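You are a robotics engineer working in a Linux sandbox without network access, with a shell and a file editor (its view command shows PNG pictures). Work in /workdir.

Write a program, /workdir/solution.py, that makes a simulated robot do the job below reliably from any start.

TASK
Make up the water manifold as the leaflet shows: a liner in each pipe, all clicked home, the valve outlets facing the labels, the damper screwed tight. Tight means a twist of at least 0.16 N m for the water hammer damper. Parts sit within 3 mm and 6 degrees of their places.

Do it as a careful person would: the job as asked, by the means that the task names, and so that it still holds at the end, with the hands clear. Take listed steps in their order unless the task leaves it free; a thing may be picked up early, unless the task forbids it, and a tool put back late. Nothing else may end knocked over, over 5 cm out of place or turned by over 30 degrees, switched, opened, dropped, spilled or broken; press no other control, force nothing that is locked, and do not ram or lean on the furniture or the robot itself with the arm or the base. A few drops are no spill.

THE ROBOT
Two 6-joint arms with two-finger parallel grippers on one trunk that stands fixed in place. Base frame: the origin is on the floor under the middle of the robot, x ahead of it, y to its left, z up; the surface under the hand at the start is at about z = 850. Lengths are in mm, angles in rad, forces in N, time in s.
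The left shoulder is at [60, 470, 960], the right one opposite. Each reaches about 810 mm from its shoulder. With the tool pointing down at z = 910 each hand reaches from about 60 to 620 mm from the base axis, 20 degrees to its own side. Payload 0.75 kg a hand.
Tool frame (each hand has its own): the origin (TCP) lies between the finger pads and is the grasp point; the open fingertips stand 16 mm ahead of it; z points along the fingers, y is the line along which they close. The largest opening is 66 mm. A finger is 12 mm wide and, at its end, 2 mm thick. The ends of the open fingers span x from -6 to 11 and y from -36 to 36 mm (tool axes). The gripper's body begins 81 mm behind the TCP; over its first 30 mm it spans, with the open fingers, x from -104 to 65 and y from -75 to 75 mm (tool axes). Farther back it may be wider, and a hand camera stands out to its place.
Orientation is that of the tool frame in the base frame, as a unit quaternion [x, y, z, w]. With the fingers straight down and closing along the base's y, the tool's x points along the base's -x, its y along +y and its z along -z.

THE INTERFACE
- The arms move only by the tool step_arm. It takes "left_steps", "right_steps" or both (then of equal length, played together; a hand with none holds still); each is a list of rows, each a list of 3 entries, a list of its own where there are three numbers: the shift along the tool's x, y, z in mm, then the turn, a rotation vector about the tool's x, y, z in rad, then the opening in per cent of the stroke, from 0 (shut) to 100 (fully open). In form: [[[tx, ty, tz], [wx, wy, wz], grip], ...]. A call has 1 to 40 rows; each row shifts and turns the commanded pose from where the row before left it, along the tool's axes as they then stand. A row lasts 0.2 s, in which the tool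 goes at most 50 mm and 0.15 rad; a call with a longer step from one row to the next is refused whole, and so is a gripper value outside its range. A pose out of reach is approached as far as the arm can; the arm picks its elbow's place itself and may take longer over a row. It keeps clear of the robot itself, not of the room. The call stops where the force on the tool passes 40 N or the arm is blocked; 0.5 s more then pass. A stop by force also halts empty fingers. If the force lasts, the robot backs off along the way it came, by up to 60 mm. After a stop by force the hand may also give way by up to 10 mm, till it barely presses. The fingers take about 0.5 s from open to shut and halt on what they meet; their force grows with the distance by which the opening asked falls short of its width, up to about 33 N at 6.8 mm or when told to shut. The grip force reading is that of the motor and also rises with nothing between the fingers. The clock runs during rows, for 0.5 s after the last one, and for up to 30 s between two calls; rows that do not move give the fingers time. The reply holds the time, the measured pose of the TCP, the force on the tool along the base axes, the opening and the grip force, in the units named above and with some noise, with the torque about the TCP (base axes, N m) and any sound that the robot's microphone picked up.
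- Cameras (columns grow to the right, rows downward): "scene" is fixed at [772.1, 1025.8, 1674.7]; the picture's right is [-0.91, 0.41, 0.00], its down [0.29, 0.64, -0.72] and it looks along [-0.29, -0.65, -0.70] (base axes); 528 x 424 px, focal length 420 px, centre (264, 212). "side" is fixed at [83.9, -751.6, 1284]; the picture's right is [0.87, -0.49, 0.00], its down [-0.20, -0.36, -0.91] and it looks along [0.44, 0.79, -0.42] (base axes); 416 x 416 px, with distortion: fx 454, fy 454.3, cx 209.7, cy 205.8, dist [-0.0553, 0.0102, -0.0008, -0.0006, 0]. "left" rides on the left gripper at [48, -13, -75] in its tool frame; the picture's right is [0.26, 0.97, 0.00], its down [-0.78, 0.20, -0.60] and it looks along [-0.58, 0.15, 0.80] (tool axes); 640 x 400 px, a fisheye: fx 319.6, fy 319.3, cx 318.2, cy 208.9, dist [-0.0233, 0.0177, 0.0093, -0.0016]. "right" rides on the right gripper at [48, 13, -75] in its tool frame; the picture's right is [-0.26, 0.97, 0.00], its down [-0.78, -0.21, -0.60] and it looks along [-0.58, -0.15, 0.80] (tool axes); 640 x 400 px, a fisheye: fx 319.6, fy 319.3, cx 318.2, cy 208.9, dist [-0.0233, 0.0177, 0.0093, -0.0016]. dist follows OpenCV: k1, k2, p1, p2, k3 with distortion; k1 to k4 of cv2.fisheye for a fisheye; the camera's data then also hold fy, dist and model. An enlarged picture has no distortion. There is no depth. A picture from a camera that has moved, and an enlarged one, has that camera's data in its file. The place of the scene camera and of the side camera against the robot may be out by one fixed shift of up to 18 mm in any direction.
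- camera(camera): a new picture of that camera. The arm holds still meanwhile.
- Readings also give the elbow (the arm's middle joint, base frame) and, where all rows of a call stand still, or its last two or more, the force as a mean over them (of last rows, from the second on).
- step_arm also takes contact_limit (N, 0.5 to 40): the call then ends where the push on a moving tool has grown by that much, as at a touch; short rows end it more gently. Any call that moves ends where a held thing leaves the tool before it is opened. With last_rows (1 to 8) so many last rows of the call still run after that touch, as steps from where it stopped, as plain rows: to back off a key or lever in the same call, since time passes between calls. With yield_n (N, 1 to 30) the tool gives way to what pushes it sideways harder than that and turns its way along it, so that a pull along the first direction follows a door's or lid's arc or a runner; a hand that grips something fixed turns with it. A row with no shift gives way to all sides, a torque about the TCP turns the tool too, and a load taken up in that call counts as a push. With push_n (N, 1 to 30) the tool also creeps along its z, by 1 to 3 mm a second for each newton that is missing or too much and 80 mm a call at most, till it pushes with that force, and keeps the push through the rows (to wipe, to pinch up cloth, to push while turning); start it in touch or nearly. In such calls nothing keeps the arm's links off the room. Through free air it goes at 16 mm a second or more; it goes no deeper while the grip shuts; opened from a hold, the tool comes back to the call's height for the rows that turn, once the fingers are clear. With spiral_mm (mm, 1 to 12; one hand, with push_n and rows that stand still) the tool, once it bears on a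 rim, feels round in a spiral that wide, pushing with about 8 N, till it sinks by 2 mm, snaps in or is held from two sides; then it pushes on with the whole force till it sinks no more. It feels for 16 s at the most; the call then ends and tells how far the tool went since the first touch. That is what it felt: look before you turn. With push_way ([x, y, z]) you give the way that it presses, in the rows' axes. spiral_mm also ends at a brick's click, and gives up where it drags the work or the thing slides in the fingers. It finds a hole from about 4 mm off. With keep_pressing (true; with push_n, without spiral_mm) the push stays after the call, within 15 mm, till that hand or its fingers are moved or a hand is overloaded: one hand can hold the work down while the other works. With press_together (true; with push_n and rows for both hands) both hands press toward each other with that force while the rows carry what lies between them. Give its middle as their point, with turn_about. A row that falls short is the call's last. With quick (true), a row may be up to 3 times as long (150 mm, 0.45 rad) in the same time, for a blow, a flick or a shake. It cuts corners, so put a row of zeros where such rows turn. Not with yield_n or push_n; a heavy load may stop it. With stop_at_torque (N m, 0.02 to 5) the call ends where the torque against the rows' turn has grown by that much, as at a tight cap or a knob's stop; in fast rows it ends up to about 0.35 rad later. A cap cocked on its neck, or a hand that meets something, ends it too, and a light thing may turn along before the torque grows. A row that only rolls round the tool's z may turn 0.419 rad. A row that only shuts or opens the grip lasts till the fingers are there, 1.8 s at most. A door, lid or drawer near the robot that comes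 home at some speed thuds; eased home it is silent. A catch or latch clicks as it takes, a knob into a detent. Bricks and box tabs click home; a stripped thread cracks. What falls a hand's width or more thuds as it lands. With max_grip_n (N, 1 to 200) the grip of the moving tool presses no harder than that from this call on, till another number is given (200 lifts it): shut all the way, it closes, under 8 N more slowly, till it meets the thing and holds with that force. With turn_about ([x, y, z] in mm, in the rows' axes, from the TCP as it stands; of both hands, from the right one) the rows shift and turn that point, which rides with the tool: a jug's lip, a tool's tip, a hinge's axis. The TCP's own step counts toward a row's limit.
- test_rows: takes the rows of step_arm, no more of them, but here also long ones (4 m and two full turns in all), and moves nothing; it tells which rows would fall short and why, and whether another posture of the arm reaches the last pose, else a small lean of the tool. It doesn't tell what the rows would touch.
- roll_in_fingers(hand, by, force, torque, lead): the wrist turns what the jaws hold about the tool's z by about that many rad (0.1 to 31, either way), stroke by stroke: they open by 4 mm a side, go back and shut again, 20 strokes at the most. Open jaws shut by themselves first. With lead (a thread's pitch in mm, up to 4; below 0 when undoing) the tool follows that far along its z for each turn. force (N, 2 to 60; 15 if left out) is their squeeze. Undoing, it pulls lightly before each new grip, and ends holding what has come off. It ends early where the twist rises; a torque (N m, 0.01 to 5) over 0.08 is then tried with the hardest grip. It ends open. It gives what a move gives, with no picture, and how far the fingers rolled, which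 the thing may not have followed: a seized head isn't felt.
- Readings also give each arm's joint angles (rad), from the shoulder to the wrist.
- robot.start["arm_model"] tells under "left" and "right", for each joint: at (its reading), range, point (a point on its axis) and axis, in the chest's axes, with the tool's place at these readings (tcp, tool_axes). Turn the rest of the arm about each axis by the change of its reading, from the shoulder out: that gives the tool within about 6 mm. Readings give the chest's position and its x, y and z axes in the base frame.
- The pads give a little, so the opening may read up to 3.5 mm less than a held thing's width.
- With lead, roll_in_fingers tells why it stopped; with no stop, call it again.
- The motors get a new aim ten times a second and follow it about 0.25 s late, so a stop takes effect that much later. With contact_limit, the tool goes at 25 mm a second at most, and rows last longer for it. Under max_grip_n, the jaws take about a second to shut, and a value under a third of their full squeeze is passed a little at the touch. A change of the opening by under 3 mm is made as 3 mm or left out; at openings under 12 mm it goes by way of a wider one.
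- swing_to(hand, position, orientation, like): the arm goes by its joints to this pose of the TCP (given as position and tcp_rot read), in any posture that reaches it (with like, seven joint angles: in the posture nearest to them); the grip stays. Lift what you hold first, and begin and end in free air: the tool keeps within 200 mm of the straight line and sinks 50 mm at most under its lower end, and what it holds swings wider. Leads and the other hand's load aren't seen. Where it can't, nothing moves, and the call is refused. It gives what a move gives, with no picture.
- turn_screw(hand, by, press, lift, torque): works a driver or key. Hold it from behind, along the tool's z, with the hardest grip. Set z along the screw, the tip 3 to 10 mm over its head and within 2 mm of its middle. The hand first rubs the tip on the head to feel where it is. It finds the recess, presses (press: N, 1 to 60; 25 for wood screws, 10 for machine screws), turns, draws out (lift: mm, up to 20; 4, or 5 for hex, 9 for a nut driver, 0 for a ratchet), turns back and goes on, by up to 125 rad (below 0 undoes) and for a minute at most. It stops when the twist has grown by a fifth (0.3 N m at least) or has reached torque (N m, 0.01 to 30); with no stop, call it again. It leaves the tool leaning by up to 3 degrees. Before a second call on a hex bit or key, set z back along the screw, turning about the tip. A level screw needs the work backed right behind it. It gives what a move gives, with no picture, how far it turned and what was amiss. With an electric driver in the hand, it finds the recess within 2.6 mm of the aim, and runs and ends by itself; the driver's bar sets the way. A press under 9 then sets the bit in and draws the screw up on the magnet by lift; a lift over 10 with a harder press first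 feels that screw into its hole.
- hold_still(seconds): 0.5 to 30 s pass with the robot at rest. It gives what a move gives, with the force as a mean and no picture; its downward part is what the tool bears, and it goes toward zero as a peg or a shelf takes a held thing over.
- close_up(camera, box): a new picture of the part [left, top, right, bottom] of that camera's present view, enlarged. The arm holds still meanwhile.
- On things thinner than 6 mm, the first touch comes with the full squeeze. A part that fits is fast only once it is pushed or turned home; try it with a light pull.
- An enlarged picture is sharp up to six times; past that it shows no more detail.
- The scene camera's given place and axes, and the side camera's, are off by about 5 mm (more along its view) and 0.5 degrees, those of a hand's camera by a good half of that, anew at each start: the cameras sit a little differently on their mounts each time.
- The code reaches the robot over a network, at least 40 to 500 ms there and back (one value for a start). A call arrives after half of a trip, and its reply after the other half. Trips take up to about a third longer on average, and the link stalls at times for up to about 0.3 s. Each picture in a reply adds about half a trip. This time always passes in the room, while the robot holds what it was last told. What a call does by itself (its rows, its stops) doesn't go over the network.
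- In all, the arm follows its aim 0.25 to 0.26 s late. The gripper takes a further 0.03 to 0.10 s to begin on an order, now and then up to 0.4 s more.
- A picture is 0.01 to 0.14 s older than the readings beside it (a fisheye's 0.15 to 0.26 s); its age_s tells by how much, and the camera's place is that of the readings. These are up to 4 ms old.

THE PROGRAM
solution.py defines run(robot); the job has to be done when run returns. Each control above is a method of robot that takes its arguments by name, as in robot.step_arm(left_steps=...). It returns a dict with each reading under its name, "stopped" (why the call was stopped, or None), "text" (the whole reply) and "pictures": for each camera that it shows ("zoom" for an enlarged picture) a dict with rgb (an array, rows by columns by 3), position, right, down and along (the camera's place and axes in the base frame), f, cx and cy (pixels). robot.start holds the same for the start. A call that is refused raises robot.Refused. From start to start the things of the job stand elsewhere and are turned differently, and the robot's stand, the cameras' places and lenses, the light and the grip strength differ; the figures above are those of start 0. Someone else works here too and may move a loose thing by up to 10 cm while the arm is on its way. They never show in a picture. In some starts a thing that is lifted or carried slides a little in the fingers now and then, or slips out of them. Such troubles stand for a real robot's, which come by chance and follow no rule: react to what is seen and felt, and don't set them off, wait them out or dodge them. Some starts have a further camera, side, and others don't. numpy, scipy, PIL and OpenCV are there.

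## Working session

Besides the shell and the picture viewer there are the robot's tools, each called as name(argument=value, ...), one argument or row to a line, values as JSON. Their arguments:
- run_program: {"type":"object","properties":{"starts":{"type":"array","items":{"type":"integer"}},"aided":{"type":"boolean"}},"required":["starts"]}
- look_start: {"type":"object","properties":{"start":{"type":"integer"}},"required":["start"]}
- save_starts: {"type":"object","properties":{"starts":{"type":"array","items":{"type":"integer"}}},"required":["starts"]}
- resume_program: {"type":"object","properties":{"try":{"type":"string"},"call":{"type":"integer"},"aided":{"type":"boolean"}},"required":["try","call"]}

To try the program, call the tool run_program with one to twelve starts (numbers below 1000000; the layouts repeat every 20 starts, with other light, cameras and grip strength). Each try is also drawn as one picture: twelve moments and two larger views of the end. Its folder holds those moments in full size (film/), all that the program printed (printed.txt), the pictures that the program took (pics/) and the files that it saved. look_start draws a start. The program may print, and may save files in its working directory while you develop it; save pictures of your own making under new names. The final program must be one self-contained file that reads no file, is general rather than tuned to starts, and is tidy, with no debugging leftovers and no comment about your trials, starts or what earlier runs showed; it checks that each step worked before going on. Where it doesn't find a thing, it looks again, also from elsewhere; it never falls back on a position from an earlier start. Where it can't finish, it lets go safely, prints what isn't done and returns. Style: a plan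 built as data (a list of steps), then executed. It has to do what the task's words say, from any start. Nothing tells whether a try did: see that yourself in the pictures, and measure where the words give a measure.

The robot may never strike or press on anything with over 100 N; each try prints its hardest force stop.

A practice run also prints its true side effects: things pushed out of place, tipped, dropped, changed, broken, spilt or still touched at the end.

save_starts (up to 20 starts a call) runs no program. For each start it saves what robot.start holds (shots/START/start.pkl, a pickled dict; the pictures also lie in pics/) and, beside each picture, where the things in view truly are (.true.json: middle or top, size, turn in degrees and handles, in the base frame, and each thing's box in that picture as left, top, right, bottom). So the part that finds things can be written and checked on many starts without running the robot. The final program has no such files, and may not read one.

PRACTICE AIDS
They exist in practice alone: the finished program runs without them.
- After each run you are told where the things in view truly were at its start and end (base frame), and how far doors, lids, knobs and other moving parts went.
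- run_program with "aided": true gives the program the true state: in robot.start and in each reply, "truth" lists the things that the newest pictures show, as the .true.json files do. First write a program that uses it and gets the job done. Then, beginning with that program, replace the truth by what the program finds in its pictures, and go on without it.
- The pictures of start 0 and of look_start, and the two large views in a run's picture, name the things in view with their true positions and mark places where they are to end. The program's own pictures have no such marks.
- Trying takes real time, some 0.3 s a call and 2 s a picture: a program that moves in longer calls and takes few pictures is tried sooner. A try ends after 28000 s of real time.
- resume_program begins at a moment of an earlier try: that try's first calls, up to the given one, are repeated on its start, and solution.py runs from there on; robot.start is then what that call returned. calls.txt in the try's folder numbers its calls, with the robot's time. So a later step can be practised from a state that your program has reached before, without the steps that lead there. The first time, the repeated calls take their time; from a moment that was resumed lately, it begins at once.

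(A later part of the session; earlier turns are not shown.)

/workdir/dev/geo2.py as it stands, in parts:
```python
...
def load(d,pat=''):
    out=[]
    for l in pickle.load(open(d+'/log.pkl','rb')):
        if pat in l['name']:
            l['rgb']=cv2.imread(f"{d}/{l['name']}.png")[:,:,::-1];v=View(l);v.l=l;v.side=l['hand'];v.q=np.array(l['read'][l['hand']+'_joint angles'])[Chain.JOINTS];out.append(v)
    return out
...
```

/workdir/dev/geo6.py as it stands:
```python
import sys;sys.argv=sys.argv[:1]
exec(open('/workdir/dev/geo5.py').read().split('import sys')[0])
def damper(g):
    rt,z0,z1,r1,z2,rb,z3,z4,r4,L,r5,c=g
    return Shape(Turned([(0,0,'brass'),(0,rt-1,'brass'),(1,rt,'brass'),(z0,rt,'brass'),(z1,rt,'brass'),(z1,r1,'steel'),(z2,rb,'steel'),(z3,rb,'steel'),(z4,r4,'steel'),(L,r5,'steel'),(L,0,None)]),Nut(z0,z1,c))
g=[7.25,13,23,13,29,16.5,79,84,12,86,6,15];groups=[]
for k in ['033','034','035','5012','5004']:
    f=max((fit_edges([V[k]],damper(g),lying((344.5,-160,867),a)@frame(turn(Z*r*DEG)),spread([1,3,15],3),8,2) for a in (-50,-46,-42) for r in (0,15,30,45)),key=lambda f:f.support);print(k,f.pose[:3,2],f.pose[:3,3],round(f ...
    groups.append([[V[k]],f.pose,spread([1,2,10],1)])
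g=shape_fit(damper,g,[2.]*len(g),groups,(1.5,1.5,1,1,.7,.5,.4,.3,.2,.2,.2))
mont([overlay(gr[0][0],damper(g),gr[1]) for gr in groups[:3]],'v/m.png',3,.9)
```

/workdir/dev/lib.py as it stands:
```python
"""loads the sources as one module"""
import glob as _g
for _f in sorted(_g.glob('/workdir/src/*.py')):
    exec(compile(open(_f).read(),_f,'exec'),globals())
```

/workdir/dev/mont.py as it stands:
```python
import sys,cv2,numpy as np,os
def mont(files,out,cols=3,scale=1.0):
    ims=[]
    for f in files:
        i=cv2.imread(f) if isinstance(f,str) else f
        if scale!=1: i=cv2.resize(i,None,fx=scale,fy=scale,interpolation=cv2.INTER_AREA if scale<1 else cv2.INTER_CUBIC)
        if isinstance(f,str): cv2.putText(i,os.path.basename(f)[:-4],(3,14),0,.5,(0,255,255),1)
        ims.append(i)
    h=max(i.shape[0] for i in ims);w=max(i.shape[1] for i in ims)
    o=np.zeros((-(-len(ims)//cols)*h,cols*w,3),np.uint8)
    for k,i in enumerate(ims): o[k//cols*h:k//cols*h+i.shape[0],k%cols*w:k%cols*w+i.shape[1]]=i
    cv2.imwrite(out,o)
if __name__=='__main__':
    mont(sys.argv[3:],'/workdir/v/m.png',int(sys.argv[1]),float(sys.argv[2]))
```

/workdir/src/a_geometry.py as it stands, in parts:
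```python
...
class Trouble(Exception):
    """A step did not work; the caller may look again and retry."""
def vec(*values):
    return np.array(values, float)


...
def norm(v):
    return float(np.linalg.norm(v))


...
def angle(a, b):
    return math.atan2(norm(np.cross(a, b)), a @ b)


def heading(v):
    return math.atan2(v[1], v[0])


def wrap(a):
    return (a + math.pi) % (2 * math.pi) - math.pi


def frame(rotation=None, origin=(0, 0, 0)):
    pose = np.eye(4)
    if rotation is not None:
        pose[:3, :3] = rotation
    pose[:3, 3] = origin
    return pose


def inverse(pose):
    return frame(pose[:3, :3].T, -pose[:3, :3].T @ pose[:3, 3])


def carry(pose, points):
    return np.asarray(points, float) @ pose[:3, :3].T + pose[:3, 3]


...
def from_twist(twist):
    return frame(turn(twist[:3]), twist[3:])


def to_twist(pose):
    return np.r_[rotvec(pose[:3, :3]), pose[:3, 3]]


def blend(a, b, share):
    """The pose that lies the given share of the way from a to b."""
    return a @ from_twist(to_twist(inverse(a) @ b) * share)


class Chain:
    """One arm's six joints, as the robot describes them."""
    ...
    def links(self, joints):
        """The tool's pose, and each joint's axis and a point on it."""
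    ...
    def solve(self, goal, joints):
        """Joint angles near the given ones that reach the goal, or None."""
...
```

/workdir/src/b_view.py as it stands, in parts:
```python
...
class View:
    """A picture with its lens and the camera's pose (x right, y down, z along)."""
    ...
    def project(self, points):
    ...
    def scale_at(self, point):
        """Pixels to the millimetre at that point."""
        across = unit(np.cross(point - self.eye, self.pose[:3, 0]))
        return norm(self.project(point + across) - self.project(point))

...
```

View /workdir/v/m.png

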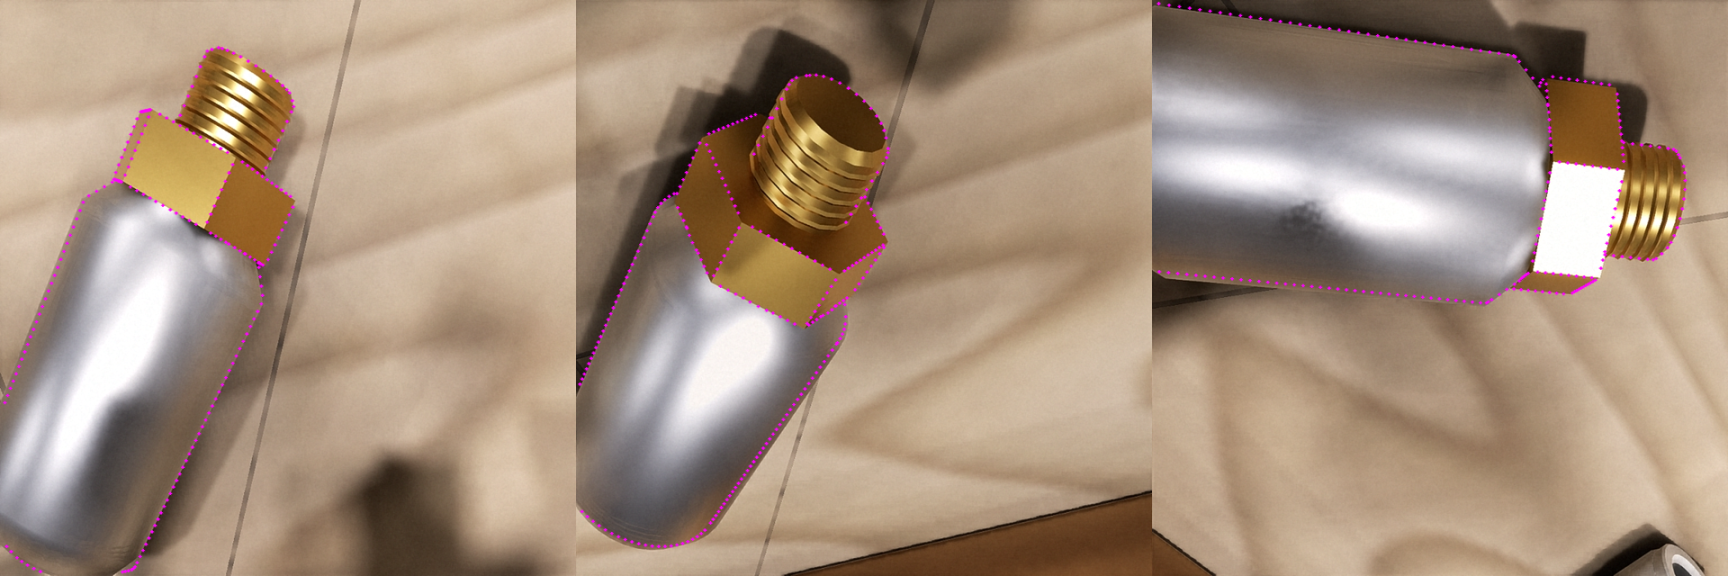

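```bash
cd /workdir; sed -i 's/^g=\[7.25,13,23.*$/g=list(np.array([7.6,12.4,22.9,12.85,27.5,16.2,78.9,83,11.25,86.2,6.1,14.63])*.955);groups=[]/; s/spread(\[1,3,15\],3),8,2/spread([1,3,15],[3,1,3]),8,2/; s/f.pose,spread(\[1,2,10\],1)/shifted(f.pose,unit(V[k].eye-f.pose[:3,3])*(866-f.pose[2,3])),spread([1,2,10],.3)/' dev/geo6.py; python3 dev/geo6.py
cat > src/d_bench.py <<'EOF'


# ---------------------------------------------------------------- what stands in the way

def box_points(low, high, pitch):
    """Points on the faces of a box."""
    grid = np.stack(np.meshgrid(*(np.linspace(a, b, max(2, round((b - a) / pitch) + 1)) for a, b in zip(low, high))), -1)
    points = grid.reshape(-1, 3)
    return points[((points == low) | (points == high)).any(1)]


def finger_points():
    rows = []
    for z in (16, 12, 8, 4, 0, -5, -10, -16, -22, -30, -38, -46, -56, -68):
        back = FINGERTIP - z
        for x in np.linspace(max(-3.5 - 0.42 * back, -30), min(7 + 0.3 * back, 27), 3 + int(back) // 14):
            rows += [(x, y, z) for y in np.linspace(0.07 * back, min(1 + 0.47 * back, 26), 2 + int(back) // 25)]
    return np.array(rows)


FINGER_POINTS = finger_points()
BODY_POINTS = np.vstack([box_points((-42, -78, -100), (28, 78, -72), 11),      # rail
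                         box_points((38, -28, -94), (65, 28, -68), 10),        # camera
                         box_points((-122, -26, -140), (-42, 26, -94), 13),    # bracket opposite the camera
                         box_points((-40, -36, -230), (28, 36, -100), 24)])    # wrist


def hand_points(opening):
    finger = FINGER_POINTS + Y * opening / 2
    return np.vstack([finger, finger * (1, -1, 1), BODY_POINTS])


class Relief:
    """How high things stand over each spot of the bench."""

    CELL = 2.0
    CORNER = vec(-100, -900)

    def __init__(self, level):
        self.level = level
        self.heights = np.full((550, 950), level, np.float32)

    def copy(self):
        other = Relief(self.level)
        other.heights = self.heights.copy()
        return other

    def cells(self, points):
        index = np.rint((np.asarray(points)[..., :2] - self.CORNER) / self.CELL).astype(int)
        return np.clip(index[..., 0], 0, 549), np.clip(index[..., 1], 0, 949)

    def add_points(self, points):
        np.maximum.at(self.heights, self.cells(points), points[:, 2].astype(np.float32))

    def add_slab(self, corners, top, outside=False):
        mask = np.zeros(self.heights.shape, np.uint8)
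        cv2.fillPoly(mask, [np.c_[self.cells(corners)[::-1]].astype(np.int32)], 1)
        covered = (mask > 0) != outside
        self.heights[covered] = np.maximum(self.heights[covered], top)

    def grown(self, margin):
        """The relief with everything wider by the margin."""
        other, size = Relief(self.level), 2 * round(margin / self.CELL) + 1
        other.heights = cv2.dilate(self.heights, cv2.getStructuringElement(cv2.MORPH_ELLIPSE, (size, size)))
        return other

    def gap(self, points):
        """The least height of the points over what is under them."""
        return float((points[..., 2] - self.heights[self.cells(points)]).min())
EOF
cat > src/e_arm.py <<'EOF'


# ---------------------------------------------------------------- one arm

STROKE = 66.0
STILL = [0.0, 0.0, 0.0]


class Arm:
    """An arm with its camera. Poses are true ones: the readings corrected by the calibration."""

    def __init__(self, robot, side, readings):
        self.robot, self.side, self.readings = robot, side, readings
        self.chain = Chain(robot.start, side)
        self.offsets = np.zeros(6)      # true joint angles less the read ones
        self.twist = np.zeros(6)        # true seat of the camera against the told one
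        self.lens = robot.start["pictures"][side]
        self.seat = inverse(self.told) @ View(self.lens).told
        self.grip = 100.0

    def read(self, name):
        return self.readings[f"{self.side}_{name}"]

    def call(self, control, **arguments):
        reply = getattr(self.robot, control)(**arguments)
        self.readings.update({k: v for k, v in reply.items() if k != "pictures"})
        return reply

    @property
    def told(self):
        return frame(Rotation.from_quat(self.read("tcp_rot")).as_matrix(), self.read("position"))

    @property
    def told_joints(self):
        return np.array(self.read("joint angles"))[Chain.JOINTS]

    @property
    def joints(self):
        return self.told_joints + self.offsets

    @property
    def pose(self):
        return self.correction(self.told_joints) @ self.told

    @property
    def opening(self):
        return self.read("opening")

    @property
    def mount(self):
        return self.seat @ from_twist(self.twist)

    def correction(self, told_joints):
        return self.chain.pose(told_joints + self.offsets) @ inverse(self.chain.pose(told_joints))

    def reach(self, goal):
        """Joint angles for the goal with the elbow up and the wrist bent, clear of the joints' ends, or None."""
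        joints = self.chain.guess(goal)
        if joints is None or not self.comfortable(joints):
            return None
        return joints

    def comfortable(self, joints):
        inside = np.all((joints > self.chain.low + 0.12) & (joints < self.chain.high - 0.12))
        return bool(inside and joints[2] > 0.33 and joints[4] > 0.22)

    # -- pictures

    def lens_view(self, tool=None):
        """The wide view's geometry with the tool at the given pose."""
        view = View(self.lens, (self.pose if tool is None else tool) @ self.mount)
        view.hand = (view.pose @ inverse(self.mount), self.opening)
        return view

    def place_view(self, view):
        view.pose = self.correction(view.joints) @ view.told @ from_twist(self.twist)
        view.hand = (view.pose @ inverse(self.mount), view.opening)
        return view

    def picture(self, points=None, border=0.0):
        """A wide picture, or an enlarged one of the given points and border mm around them."""
        if points is None:
            picture = self.call("camera", camera=self.side)["pictures"][self.side]
        else:
            lens = self.lens_view()
            pixels = lens.project(points)
            border = max(border * lens.scale_at(np.mean(points, 0)), 24 - np.ptp(pixels, axis=0).max() / 2)
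            low = np.clip(pixels.min(0) - border, 0, lens.size - 40)
            high = np.clip(pixels.max(0) + border, low + 40, lens.size)
            picture = self.call("close_up", camera=self.side, box=[int(v) for v in (*low, *high)])["pictures"]["zoom"]
        view = View(picture)
        view.arm, view.joints, view.opening = self, self.told_joints, self.opening
        return self.place_view(view)

    # -- motion

    def play(self, rows, **options):
        """Send rows (twists of the tool); the reply of the last call made."""
        steps = [[row[3:].tolist(), row[:3].tolist(), self.grip] for row in rows]
        for first in range(0, len(steps), 40):
            reply = self.call("step_arm", **{f"{self.side}_steps": steps[first:first + 40]}, **options)
            if reply["stopped"]:
                break
        return reply

    def rows_through(self, waypoints, speed=45.0):
        """Rows that take the arm by its joints through the waypoints, starting and ending gently."""
        here, joints = self.told, self.told_joints
        error = here @ inverse(self.chain.pose(joints))
        path = [joints] + [w - self.offsets for w in waypoints]
        dense = np.vstack([np.linspace(a, b, 2 + int(np.abs(b - a).max() / 0.02))[:-1] for a, b in zip(path, path[1:])] + [path[-1]])
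        poses = [error @ self.chain.pose(q) for q in dense]
        steps = np.array([to_twist(inverse(a) @ b) for a, b in zip(poses, poses[1:])])
        effort = np.maximum(np.linalg.norm(steps[:, 3:], axis=1) / speed, np.linalg.norm(steps[:, :3], axis=1) / 0.135)
        along = np.r_[0, np.cumsum(effort + 1e-9)]
        count = math.ceil(along[-1] + (1 if along[-1] > 1 else 0))
        shares = np.r_[0.5, np.ones(count - 2), 0.5] if count > 2 else np.ones(count)
        marks = np.cumsum(shares) / shares.sum() * along[-1]
        stops = [here] + [error @ self.chain.pose([np.interp(m, along, column) for column in dense.T]) for m in marks]
        return [to_twist(inverse(a) @ b) for a, b in zip(stops, stops[1:])]

    def follow(self, waypoints, speed=45.0, rest=1, **options):
        return self.play(self.rows_through(waypoints, speed) + [np.zeros(6)] * rest, **options)

    def line_to(self, goal):
        """Waypoints along the straight line to the goal, or None where it leaves the arm's reach."""
        start, joints, waypoints = self.pose, self.joints, []
        for share in np.linspace(0, 1, 2 + int(norm(goal[:3, 3] - start[:3, 3]) / 12))[1:]:
            joints = self.chain.solve(blend(start, goal, share), joints)
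            if joints is None:
                return None
            waypoints.append(joints)
        return waypoints

    def glide(self, goal, speed=25.0, rest=1, **options):
        waypoints = self.line_to(goal)
        if waypoints is None:
            raise Trouble("out of reach")
        return self.follow(waypoints, speed, rest, **options)

    def set_opening(self, width, **options):
        self.grip = float(np.clip(100 * width / STROKE, 0, 100))
        return self.play([np.zeros(6)], **options)
EOF
python3 - <<'EOF'
s=open('/workdir/src/a_geometry.py').read()
s+='''
    def guess(self, goal):
        """Joint angles that reach the goal with the elbow up and the wrist bent downward, or None."""
        shoulder, elbow, wrist = self.points[[1, 2, 4]]
        upper, fore = norm(elbow - shoulder), norm(wrist - elbow)
        now, then = wrist - shoulder, carry(goal @ inverse(self.tool), wrist) - shoulder
        if not 120 < norm(then) < upper + fore - 0.5:
            return None

        def bend(span):
            return math.acos((span ** 2 - upper ** 2 - fore ** 2) / (2 * upper * fore))

        def lean(v):
            return math.atan2(math.hypot(*v[:2]), v[2]) - math.asin(fore * math.sin(bend(norm(v))) / norm(v))

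        joints = self.home + (wrap(heading(then) - heading(now)) * self.axes[0, 2], lean(then) - lean(now),
                              bend(norm(then)) - bend(norm(now)), 0, 0, 0)
        pose, axes, _ = self.links(joints)
        joints[3] += math.atan2(np.cross(pose[:3, 2], goal[:3, 2]) @ axes[3],
                                np.cross(pose[:3, 2], axes[3]) @ np.cross(goal[:3, 2], axes[3]))
        joints[4] += angle(axes[3], goal[:3, 2]) - angle(axes[3], pose[:3, 2])
        pose, axes, _ = self.links(joints)
        joints[5] += math.atan2(np.cross(pose[:3, 0], goal[:3, 0]) @ axes[5], pose[:3, 0] @ goal[:3, 0])
        return wrap(joints)
'''
open('/workdir/src/a_geometry.py','w').write(s)
EOF
cat > dev/t_ik.py <<'EOF'
from geo2 import *
import time
for n in (0,15):
  st=pickle.load(open(f'shots/{n}/start.pkl','rb'));rng=np.random.default_rng(0)
  for h in('left','right'):
    K=Chain(st,h);E=[];t=time.time()
    for i in range(300):
        q=rng.uniform([-.5,-.6,.3,-2,.2,-3],[2,1,2.3,2,2.1,3]);g=K.guess(K.pose(q))
        if g is not None: E.append(np.abs(g-q).max())
    print(h,len(E),np.percentile(E,[50,90,99,100])*100,(time.time()-t)/300)
EOF
python3 dev/t_ik.py
```

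```text
033 [ 0.72 -0.69 -0.  ] [ 345.32 -160.55  866.27] 0.68
034 [ 0.71 -0.7  -0.01] [ 344.48 -159.5   866.5 ] 0.78
035 [ 0.71 -0.7  -0.01] [ 344.12 -161.9   867.53] 0.72
5012 [ 0.72 -0.69 -0.01] [ 344.82 -159.69  866.42] 0.7
5004 [ 0.72 -0.7  -0.01] [ 345.25 -164.93  866.86] 0.71
g [ 7.3  11.84 21.89 12.25 25.54 15.32 75.37 79.35 11.02 82.77  6.33 14.04] 
sd [0.05 0.07 0.08 0.13 0.28 0.07 0.38 1.23 1.39 1.16 1.61 0.04] 
support [0.65 0.76 0.72 0.72 0.63]
left 300 [129.78 315.41 359.76 438.64] 0.0003654797871907552
right 300 [  0.11   0.25 340.14 574.1 ] 0.00035935084025065105
left 300 [155.94 358.33 384.52 438.62] 0.0003590520222981771
right 300 [  0.1    0.22 339.88 574.02] 0.00035934845606486003
```

```bash
cd /workdir; ls -la . src dev runs; wc -l src/*.py dev/*.py
```

```text
.:
total 40
drwxr-xr-x  9 agent agent 4096 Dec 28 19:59 .
drwxr-xr-x 22 root  root  4096 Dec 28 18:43 ..
drwxr-xr-x  3 agent agent 4096 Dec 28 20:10 dev
drwxr-xr-x  2 agent agent 4096 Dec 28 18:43 pics
drwxr-xr-x  9 agent agent 4096 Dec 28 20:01 runs
drwxr-xr-x 21 agent agent 4096 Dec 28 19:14 shots
-rw-r--r--  1 agent agent 2849 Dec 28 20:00 solution.py
drwxr-xr-x  2 agent agent 4096 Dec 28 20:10 src
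drwxr-xr-x  3 agent agent 4096 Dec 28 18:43 start0
drwxr-xr-x  2 agent agent 4096 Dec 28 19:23 v

dev:
total 96
drwxr-xr-x 3 agent agent 4096 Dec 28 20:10 .
drwxr-xr-x 9 agent agent 4096 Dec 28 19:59 ..
drwxr-xr-x 2 agent agent 4096 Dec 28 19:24 __pycache__
-rw-r--r-- 1 agent agent 1340 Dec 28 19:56 an1.py
-rw-r--r-- 1 agent agent 1783 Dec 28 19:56 an2.py
-rw-r--r-- 1 agent agent  448 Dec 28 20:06 cal0.npy
-rw-r--r-- 1 agent agent 2640 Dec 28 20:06 cal1.py
-rw-r--r-- 1 agent agent  448 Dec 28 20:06 cal9.npy
-rw-r--r-- 1 agent agent 1372 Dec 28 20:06 fing.py
-rw-r--r-- 1 agent agent 1497 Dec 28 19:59 geo1.py
-rw-r--r-- 1 agent agent 2533 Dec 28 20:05 geo2.py
-rw-r--r-- 1 agent agent 1202 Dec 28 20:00 geo3.py
-rw-r--r-- 1 agent agent  657 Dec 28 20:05 geo4.py
-rw-r--r-- 1 agent agent 2908 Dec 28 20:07 geo5.py
-rw-r--r-- 1 agent agent 1003 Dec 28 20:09 geo6.py
-rw-r--r-- 1 agent agent 1476 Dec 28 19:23 kin.py
-rw-r--r-- 1 agent agent  159 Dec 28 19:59 lib.py
-rw-r--r-- 1 agent agent  735 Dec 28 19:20 mont.py
-rw-r--r-- 1 agent agent 1237 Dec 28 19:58 ortho.py
-rw-r--r-- 1 agent agent 1170 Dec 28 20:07 prof.py
-rw-r--r-- 1 agent agent 4677 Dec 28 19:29 sfm.py
-rw-r--r-- 1 agent agent  433 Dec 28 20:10 t_ik.py
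-rw-r--r-- 1 agent agent 3461 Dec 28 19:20 x.py

runs:
total 36
drwxr-xr-x 9 agent agent 4096 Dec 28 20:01 .
drwxr-xr-x 9 agent agent 4096 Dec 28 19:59 ..
drwxr-xr-x 4 agent agent 4096 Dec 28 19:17 002_start2
drwxr-xr-x 3 agent agent 4096 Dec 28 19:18 003_start1
drwxr-xr-x 4 agent agent 4096 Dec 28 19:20 004_start0
drwxr-xr-x 4 agent agent 4096 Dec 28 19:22 005_start0
drwxr-xr-x 4 agent agent 4096 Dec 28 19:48 006_start0
drwxr-xr-x 4 agent agent 4096 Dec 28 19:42 006_start9
drwxr-xr-x 4 agent agent 4096 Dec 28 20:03 007_start0

src:
total 56
drwxr-xr-x 2 agent agent  4096 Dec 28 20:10 .
drwxr-xr-x 9 agent agent  4096 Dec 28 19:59 ..
-rw-r--r-- 1 agent agent  5236 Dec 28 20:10 a_geometry.py
-rw-r--r-- 1 agent agent 10133 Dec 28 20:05 b_view.py
-rw-r--r-- 1 agent agent 13725 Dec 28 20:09 c_shapes.py
-rw-r--r-- 1 agent agent  2781 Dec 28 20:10 d_bench.py
-rw-r--r-- 1 agent agent  6217 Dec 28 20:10 e_arm.py
  154 src/a_geometry.py
  199 src/b_view.py
  254 src/c_shapes.py
   69 src/d_bench.py
  143 src/e_arm.py
   24 dev/an1.py
   34 dev/an2.py
   41 dev/cal1.py
   20 dev/fing.py
   30 dev/geo1.py
   42 dev/geo2.py
   20 dev/geo3.py
   10 dev/geo4.py
   41 dev/geo5.py
   11 dev/geo6.py
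   28 dev/kin.py
    4 dev/lib.py
   14 dev/mont.py
   24 dev/ortho.py
   18 dev/prof.py
   76 dev/sfm.py
   10 dev/t_ik.py
   62 dev/x.py
 1328 total
```

```bash
cd /workdir; cat src/a_geometry.py src/b_view.py
```

```text
import math
from dataclasses import dataclass, field

import cv2
import numpy as np
from scipy.optimize import least_squares
from scipy.spatial.transform import Rotation

# ---------------------------------------------------------------- geometry

X, Y, Z = np.eye(3)
DEG = math.pi / 180
DOWN = np.diag([-1.0, 1.0, -1.0])       # tool axes with the fingers straight down


class Trouble(Exception):
    """A step did not work; the caller may look again and retry."""


def vec(*values):
    return np.array(values, float)


def unit(v):
    return v / np.maximum(np.linalg.norm(v, axis=-1, keepdims=True), 1e-12)


def norm(v):
    return float(np.linalg.norm(v))


def turn(rotvec):
    return cv2.Rodrigues(np.asarray(rotvec, float))[0]


def rotvec(rotation):
    return Rotation.from_matrix(rotation).as_rotvec()


def turn_onto(a, b):
    """The smallest rotation that takes direction a to direction b."""
    axis = np.cross(a, b)
    return turn(unit(axis) * math.atan2(norm(axis), a @ b))


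def angle(a, b):
    return math.atan2(norm(np.cross(a, b)), a @ b)


def heading(v):
    return math.atan2(v[1], v[0])


def wrap(a):
    return (a + math.pi) % (2 * math.pi) - math.pi


def frame(rotation=None, origin=(0, 0, 0)):
    pose = np.eye(4)
    if rotation is not None:
        pose[:3, :3] = rotation
    pose[:3, 3] = origin
    return pose


def inverse(pose):
    return frame(pose[:3, :3].T, -pose[:3, :3].T @ pose[:3, 3])


def carry(pose, points):
    return np.asarray(points, float) @ pose[:3, :3].T + pose[:3, 3]


def shifted(pose, shift):
    return frame(pose[:3, :3], pose[:3, 3] + shift)


def from_twist(twist):
    return frame(turn(twist[:3]), twist[3:])


def to_twist(pose):
    return np.r_[rotvec(pose[:3, :3]), pose[:3, 3]]


def blend(a, b, share):
    """The pose that lies the given share of the way from a to b."""
    return a @ from_twist(to_twist(inverse(a) @ b) * share)


class Chain:
    """One arm's six joints, as the robot describes them."""

    JOINTS = [0, 1, 3, 4, 5, 6]

    def __init__(self, start, side):
        model = start["arm_model"][side]
        chest = frame(np.array(start["chest axes"]).T, start["chest position"])
        self.home = np.array(model["at"])[self.JOINTS]
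        self.low, self.high = np.array(model["range"])[self.JOINTS].T
        self.points = carry(chest, np.array(model["point"])[self.JOINTS])
        self.axes = unit(np.array(model["axis"])[self.JOINTS] @ chest[:3, :3].T)
        axes = Rotation.from_matrix(chest[:3, :3] @ np.array(model["tool_axes"]).T).as_matrix()
        self.tool = frame(axes, carry(chest, model["tcp"]))

    def links(self, joints):
        """The tool's pose, and each joint's axis and a point on it."""
        rotation, shift = np.eye(3), np.zeros(3)
        axes, points = np.empty((6, 3)), np.empty((6, 3))
        for i in range(6):
            axes[i], points[i] = rotation @ self.axes[i], rotation @ self.points[i] + shift
            rotation = rotation @ turn(self.axes[i] * (joints[i] - self.home[i]))
            shift = points[i] - rotation @ self.points[i]
        return frame(rotation, shift) @ self.tool, axes, points

    def pose(self, joints):
        return self.links(joints)[0]

    def solve(self, goal, joints):
        """Joint angles near the given ones that reach the goal, or None."""
        joints = np.array(joints, float)
        for _ in range(40):
            pose, axes, points = self.links(joints)
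            error = np.r_[(goal[:3, 3] - pose[:3, 3]) / 200, rotvec(goal[:3, :3] @ pose[:3, :3].T)]
            if norm(error) < 1e-4:
                return joints
            jacobian = np.r_[np.cross(axes, pose[:3, 3] - points).T / 200, axes.T]
            step = np.linalg.solve(jacobian.T @ jacobian + 1e-4 * np.eye(6), jacobian.T @ error)
            joints = np.clip(joints + step / max(1, np.abs(step).max() / 0.4), self.low, self.high)
        return None

    def guess(self, goal):
        """Joint angles that reach the goal with the elbow up and the wrist bent downward, or None."""
        shoulder, elbow, wrist = self.points[[1, 2, 4]]
        upper, fore = norm(elbow - shoulder), norm(wrist - elbow)
        now, then = wrist - shoulder, carry(goal @ inverse(self.tool), wrist) - shoulder
        if not 120 < norm(then) < upper + fore - 0.5:
            return None

        def bend(span):
            return math.acos((span ** 2 - upper ** 2 - fore ** 2) / (2 * upper * fore))

        def lean(v):
            return math.atan2(math.hypot(*v[:2]), v[2]) - math.asin(fore * math.sin(bend(norm(v))) / norm(v))

        joints = self.home + (wrap(heading(then) - heading(now)) * self.axes[0, 2], lean(then) - lean(now),
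                              bend(norm(then)) - bend(norm(now)), 0, 0, 0)
        pose, axes, _ = self.links(joints)
        joints[3] += math.atan2(np.cross(pose[:3, 2], goal[:3, 2]) @ axes[3],
                                np.cross(pose[:3, 2], axes[3]) @ np.cross(goal[:3, 2], axes[3]))
        joints[4] += angle(axes[3], goal[:3, 2]) - angle(axes[3], pose[:3, 2])
        pose, axes, _ = self.links(joints)
        joints[5] += math.atan2(np.cross(pose[:3, 0], goal[:3, 0]) @ axes[5], pose[:3, 0] @ goal[:3, 0])
        return wrap(joints)


# ---------------------------------------------------------------- pictures

EDGE_HALF = 0.04        # tone step a pixel at which an edge counts by half


class View:
    """A picture with its lens and the camera's pose (x right, y down, z along)."""

    def __init__(self, picture, pose=None):
        self.rgb = picture["rgb"]
        self.focal = vec(picture["f"], picture.get("fy", picture["f"]))
        self.middle = vec(picture["cx"], picture["cy"]) - 0.5
        self.fisheye = picture["dist"] if picture.get("model") == "fisheye" else None
        axes = np.c_[picture["right"], picture["down"], picture["along"]]
        self.told = frame(Rotation.from_matrix(axes).as_matrix(), picture["position"])
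        self.pose = self.told if pose is None else pose
        self.size = vec(self.rgb.shape[1], self.rgb.shape[0])
        self.hand = None        # (tool pose, opening) of the hand that carries the camera
        self.blurred = {}

    @property
    def eye(self):
        return self.pose[:3, 3]

    def tones(self, step=1):
        """Log brightness and two log colour ratios, smoothed for reading every step pixels."""
        if step not in self.blurred:
            logs = np.log(cv2.GaussianBlur(self.rgb.astype(np.float32), (0, 0), 0.7 * step) + 25)
            red, green, blue = np.moveaxis(logs, 2, 0)
            self.blurred[step] = np.dstack([logs.mean(2), 2.5 * (red - green), 2.5 * ((red + green) / 2 - blue)])
        return self.blurred[step]

    def bend(self, theta):
        k, square = self.fisheye, theta ** 2
        return 1 + square * (k[0] + square * (k[1] + square * (k[2] + square * k[3])))

    def project(self, points):
        local = (np.asarray(points, float) - self.eye) @ self.pose[:3, :3]
        if self.fisheye is None:
            scale = 1 / np.maximum(local[..., 2], 1e-3)
        else:
            radius = np.maximum(np.hypot(local[..., 0], local[..., 1]), 1e-9)
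            theta = np.minimum(np.arctan2(radius, local[..., 2]), 1.5)
            scale = theta * self.bend(theta) / radius
        return local[..., :2] * scale[..., None] * self.focal + self.middle

    def rays(self, pixels):
        flat = (np.asarray(pixels, float) - self.middle) / self.focal
        if self.fisheye is not None:
            bent = np.maximum(np.linalg.norm(flat, axis=-1), 1e-9)
            theta = bent
            for _ in range(6):
                theta = bent / self.bend(theta)
            flat = flat * (np.tan(theta) / bent)[..., None]
        return unit(np.concatenate([flat, np.ones_like(flat[..., :1])], -1)) @ self.pose[:3, :3].T

    def on_level(self, pixels, height):
        rays = self.rays(pixels)
        return self.eye + rays * ((height - self.eye[2]) / np.minimum(rays[..., 2], -1e-3))[..., None]

    def shows(self, pixels, margin=2):
        return np.all((pixels >= margin) & (pixels <= self.size - 1 - margin), axis=-1)

    def sees(self, points):
        """Which points are in the picture and not behind the hand's own fingers."""
        seen = self.shows(self.project(points), 3)
        if self.hand is not None:
            back = inverse(self.hand[0])
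            seen &= ~behind_fingers(carry(back, self.eye), carry(back, points), self.hand[1])
        return seen

    def scale_at(self, point):
        """Pixels to the millimetre at that point."""
        across = unit(np.cross(point - self.eye, self.pose[:3, 0]))
        return norm(self.project(point + across) - self.project(point))

    def read(self, pixels, step=1):
        grid = np.asarray(pixels, np.float32).reshape(len(pixels), -1, 2)
        values = cv2.remap(self.tones(step), grid, None, cv2.INTER_LINEAR, borderMode=cv2.BORDER_REPLICATE)
        return values.reshape(np.shape(pixels)[:-1] + (3,))


def edge_strength(slope, cues):
    """How much of an edge each tone slope is; a cue's direction says what is expected, its length how surely."""
    size = np.linalg.norm(slope, axis=-1)
    sure = np.linalg.norm(cues, axis=1)[:, None]
    return np.maximum(size * (1 - sure) + np.einsum("nkc,nc->nk", slope, cues), 0)


def edge_weight(strength):
    return strength ** 2 / (strength ** 2 + EDGE_HALF ** 2) * (1 + np.minimum(strength, 0.2) / 0.2) / 2


class Outline:
    """The edges that a shape at some pose should show in one view."""

    def __init__(self, view, shape, pose):
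        points, tangents, outwards, cues = shape.edges(carry(inverse(pose), view.eye))
        keep = view.sees(carry(pose, points))
        self.view, self.points, self.cues = view, points[keep], cues[keep]
        world = carry(pose, self.points)
        self.pixels = view.project(world)
        self.slopes = np.stack([view.project(world + 0.1 * axis) - self.pixels for axis in pose[:3, :3].T], 2) / 0.1
        normals = unit(np.einsum("nij,nj->ni", self.slopes, tangents[keep]))[:, ::-1] * (-1, 1)
        facing = np.einsum("ni,nij,nj->n", normals, self.slopes, outwards[keep])
        self.normals = normals * np.where(facing < 0, -1, 1)[:, None]

    def jacobian(self, directions):
        """How the edge points move along the given picture directions under a twist of the shape."""
        gradient = np.einsum("ni,nij->nj", np.broadcast_to(directions, self.pixels.shape), self.slopes)
        return np.c_[np.cross(self.points, gradient), gradient]

    def best_shift(self, reach, step):
        """The shift in the picture, up to reach pixels, that lays the outline on most edges."""
        count = math.ceil(reach / step)
        shifts = np.mgrid[-count:count + 1, -count:count + 1].reshape(2, -1).T * float(step)
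        shifts = shifts[np.linalg.norm(shifts, axis=1) <= reach + step / 2]
        some = slice(None, None, 1 + len(self.pixels) // 200)
        places, across = self.pixels[some, None] + shifts, self.normals[some, None] * step
        slope = (self.view.read(places + across, step) - self.view.read(places - across, step)) / 2
        score = edge_weight(edge_strength(slope, self.cues[some])).mean(0)
        return shifts[np.argmax(score * (1 - 0.1 * np.linalg.norm(shifts, axis=1) / reach))]

    def edges_near(self, reach, step):
        """For each sample, the few strongest edges along its normal: offsets and weights."""
        count = math.ceil(reach / step) + 2
        offsets = np.arange(-count, count + 1.0) * step
        line = self.pixels[:, None] + self.normals[:, None] * offsets[:, None]
        along = self.normals[:, None, ::-1] * (1.5, -1.5) * step
        tones = sum(self.view.read(line + k * along, step) for k in (-1, 0, 1)) / 3
        strength = edge_strength((tones[:, 2:] - tones[:, :-2]) / 2, self.cues)
        before, here, after = strength[:, :-2], strength[:, 1:-1], strength[:, 2:]
        place = offsets[2:-2] + step * np.clip((after - before) / (2 * (2 * here - before - after) + 1e-9), -0.5, 0.5)
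        weight = ((here > before) & (here >= after)) * edge_weight(here)
        best = np.argsort(-weight, axis=1)[:, :4]
        return np.take_along_axis(place, best, 1), np.take_along_axis(weight, best, 1)


@dataclass
class Fit:
    pose: np.ndarray
    support: float = 0.0    # share of the expected edges that were found
    count: int = 0          # edge samples in view
    information: np.ndarray = field(default_factory=lambda: np.zeros((6, 6)))


def spread(turns, shifts, axes=None):
    """Inverse covariance of a twist from its spreads (degrees, mm) about and along the given axes."""
    weights = 1 / np.r_[np.broadcast_to(turns, 3) * DEG, np.broadcast_to(shifts, 3)] ** 2
    basis = np.kron(np.eye(2), np.eye(3) if axes is None else axes)
    return basis @ np.diag(weights) @ basis.T


def reading_step(pixels):
    return 2 ** int(np.clip(round(math.log2(max(pixels, 1))), 0, 4))


def fit_edges(views, shape, pose, prior, reach=0.0, slack=1.5, anchor=None):
    """Move the shape from the given pose till its edges lie on the pictures' edges.

    prior is the inverse covariance of a twist about the anchor pose, in the shape's frame. The shape is first
    sought up to reach mm sideways in the first view; after that its edges may be slack mm off.
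    """
    anchor = pose if anchor is None else anchor
    scales = [view.scale_at(carry(pose, shape.middle)) for view in views]
    if reach:
        outline = Outline(views[0], shape, pose)
        if len(outline.points) < 10:
            return Fit(pose)
        shift = outline.best_shift(reach * scales[0], reading_step(max(reach / 9, slack / 2) * scales[0]))
        jacobian = np.r_[outline.jacobian(vec(1, 0)), outline.jacobian(vec(0, 1))]
        goal = np.repeat(shift, len(outline.points))
        weight = 100 / len(goal)
        pose = pose @ from_twist(np.linalg.solve(weight * jacobian.T @ jacobian + prior, weight * jacobian.T @ goal))
    result = Fit(pose)
    for level in list(np.geomspace(slack, 0.25, math.ceil(math.log2(slack / 0.25)) + 1)) + [0.2]:
        terms = []
        for view, scale in zip(views, scales):
            outline, width = Outline(view, shape, pose), max(level * scale, 0.9)
            if len(outline.points) >= 6:
                place, weight = outline.edges_near(2.5 * width + 1, reading_step(width / 1.5))
                terms.append((outline.jacobian(outline.normals) / width, place / width, weight))
        if not terms:
            return Fit(pose)
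        jacobian, place, weight = (np.concatenate(part) for part in zip(*terms))
        gone, step = to_twist(inverse(anchor) @ pose), np.zeros(6)
        for _ in range(5):
            pull = weight * np.exp(-0.5 * (place - (jacobian @ step)[:, None]) ** 2)
            total = pull.sum(1)
            trust = total / (total + 0.15) * np.minimum(total, 1) / 2
            goal = (pull * place).sum(1) / (total + 1e-9)
            information = jacobian.T @ (jacobian * trust[:, None])
            step = np.linalg.solve(information + prior, jacobian.T @ (trust * goal) - prior @ gone)
        pose = pose @ from_twist(step)
        found = (np.minimum(2.5 * weight, 1) * np.exp(-0.5 * ((place - (jacobian @ step)[:, None]) / 1.4) ** 2)).max(1)
        result = Fit(pose, float(found.mean()), len(found), information)
    return result
```

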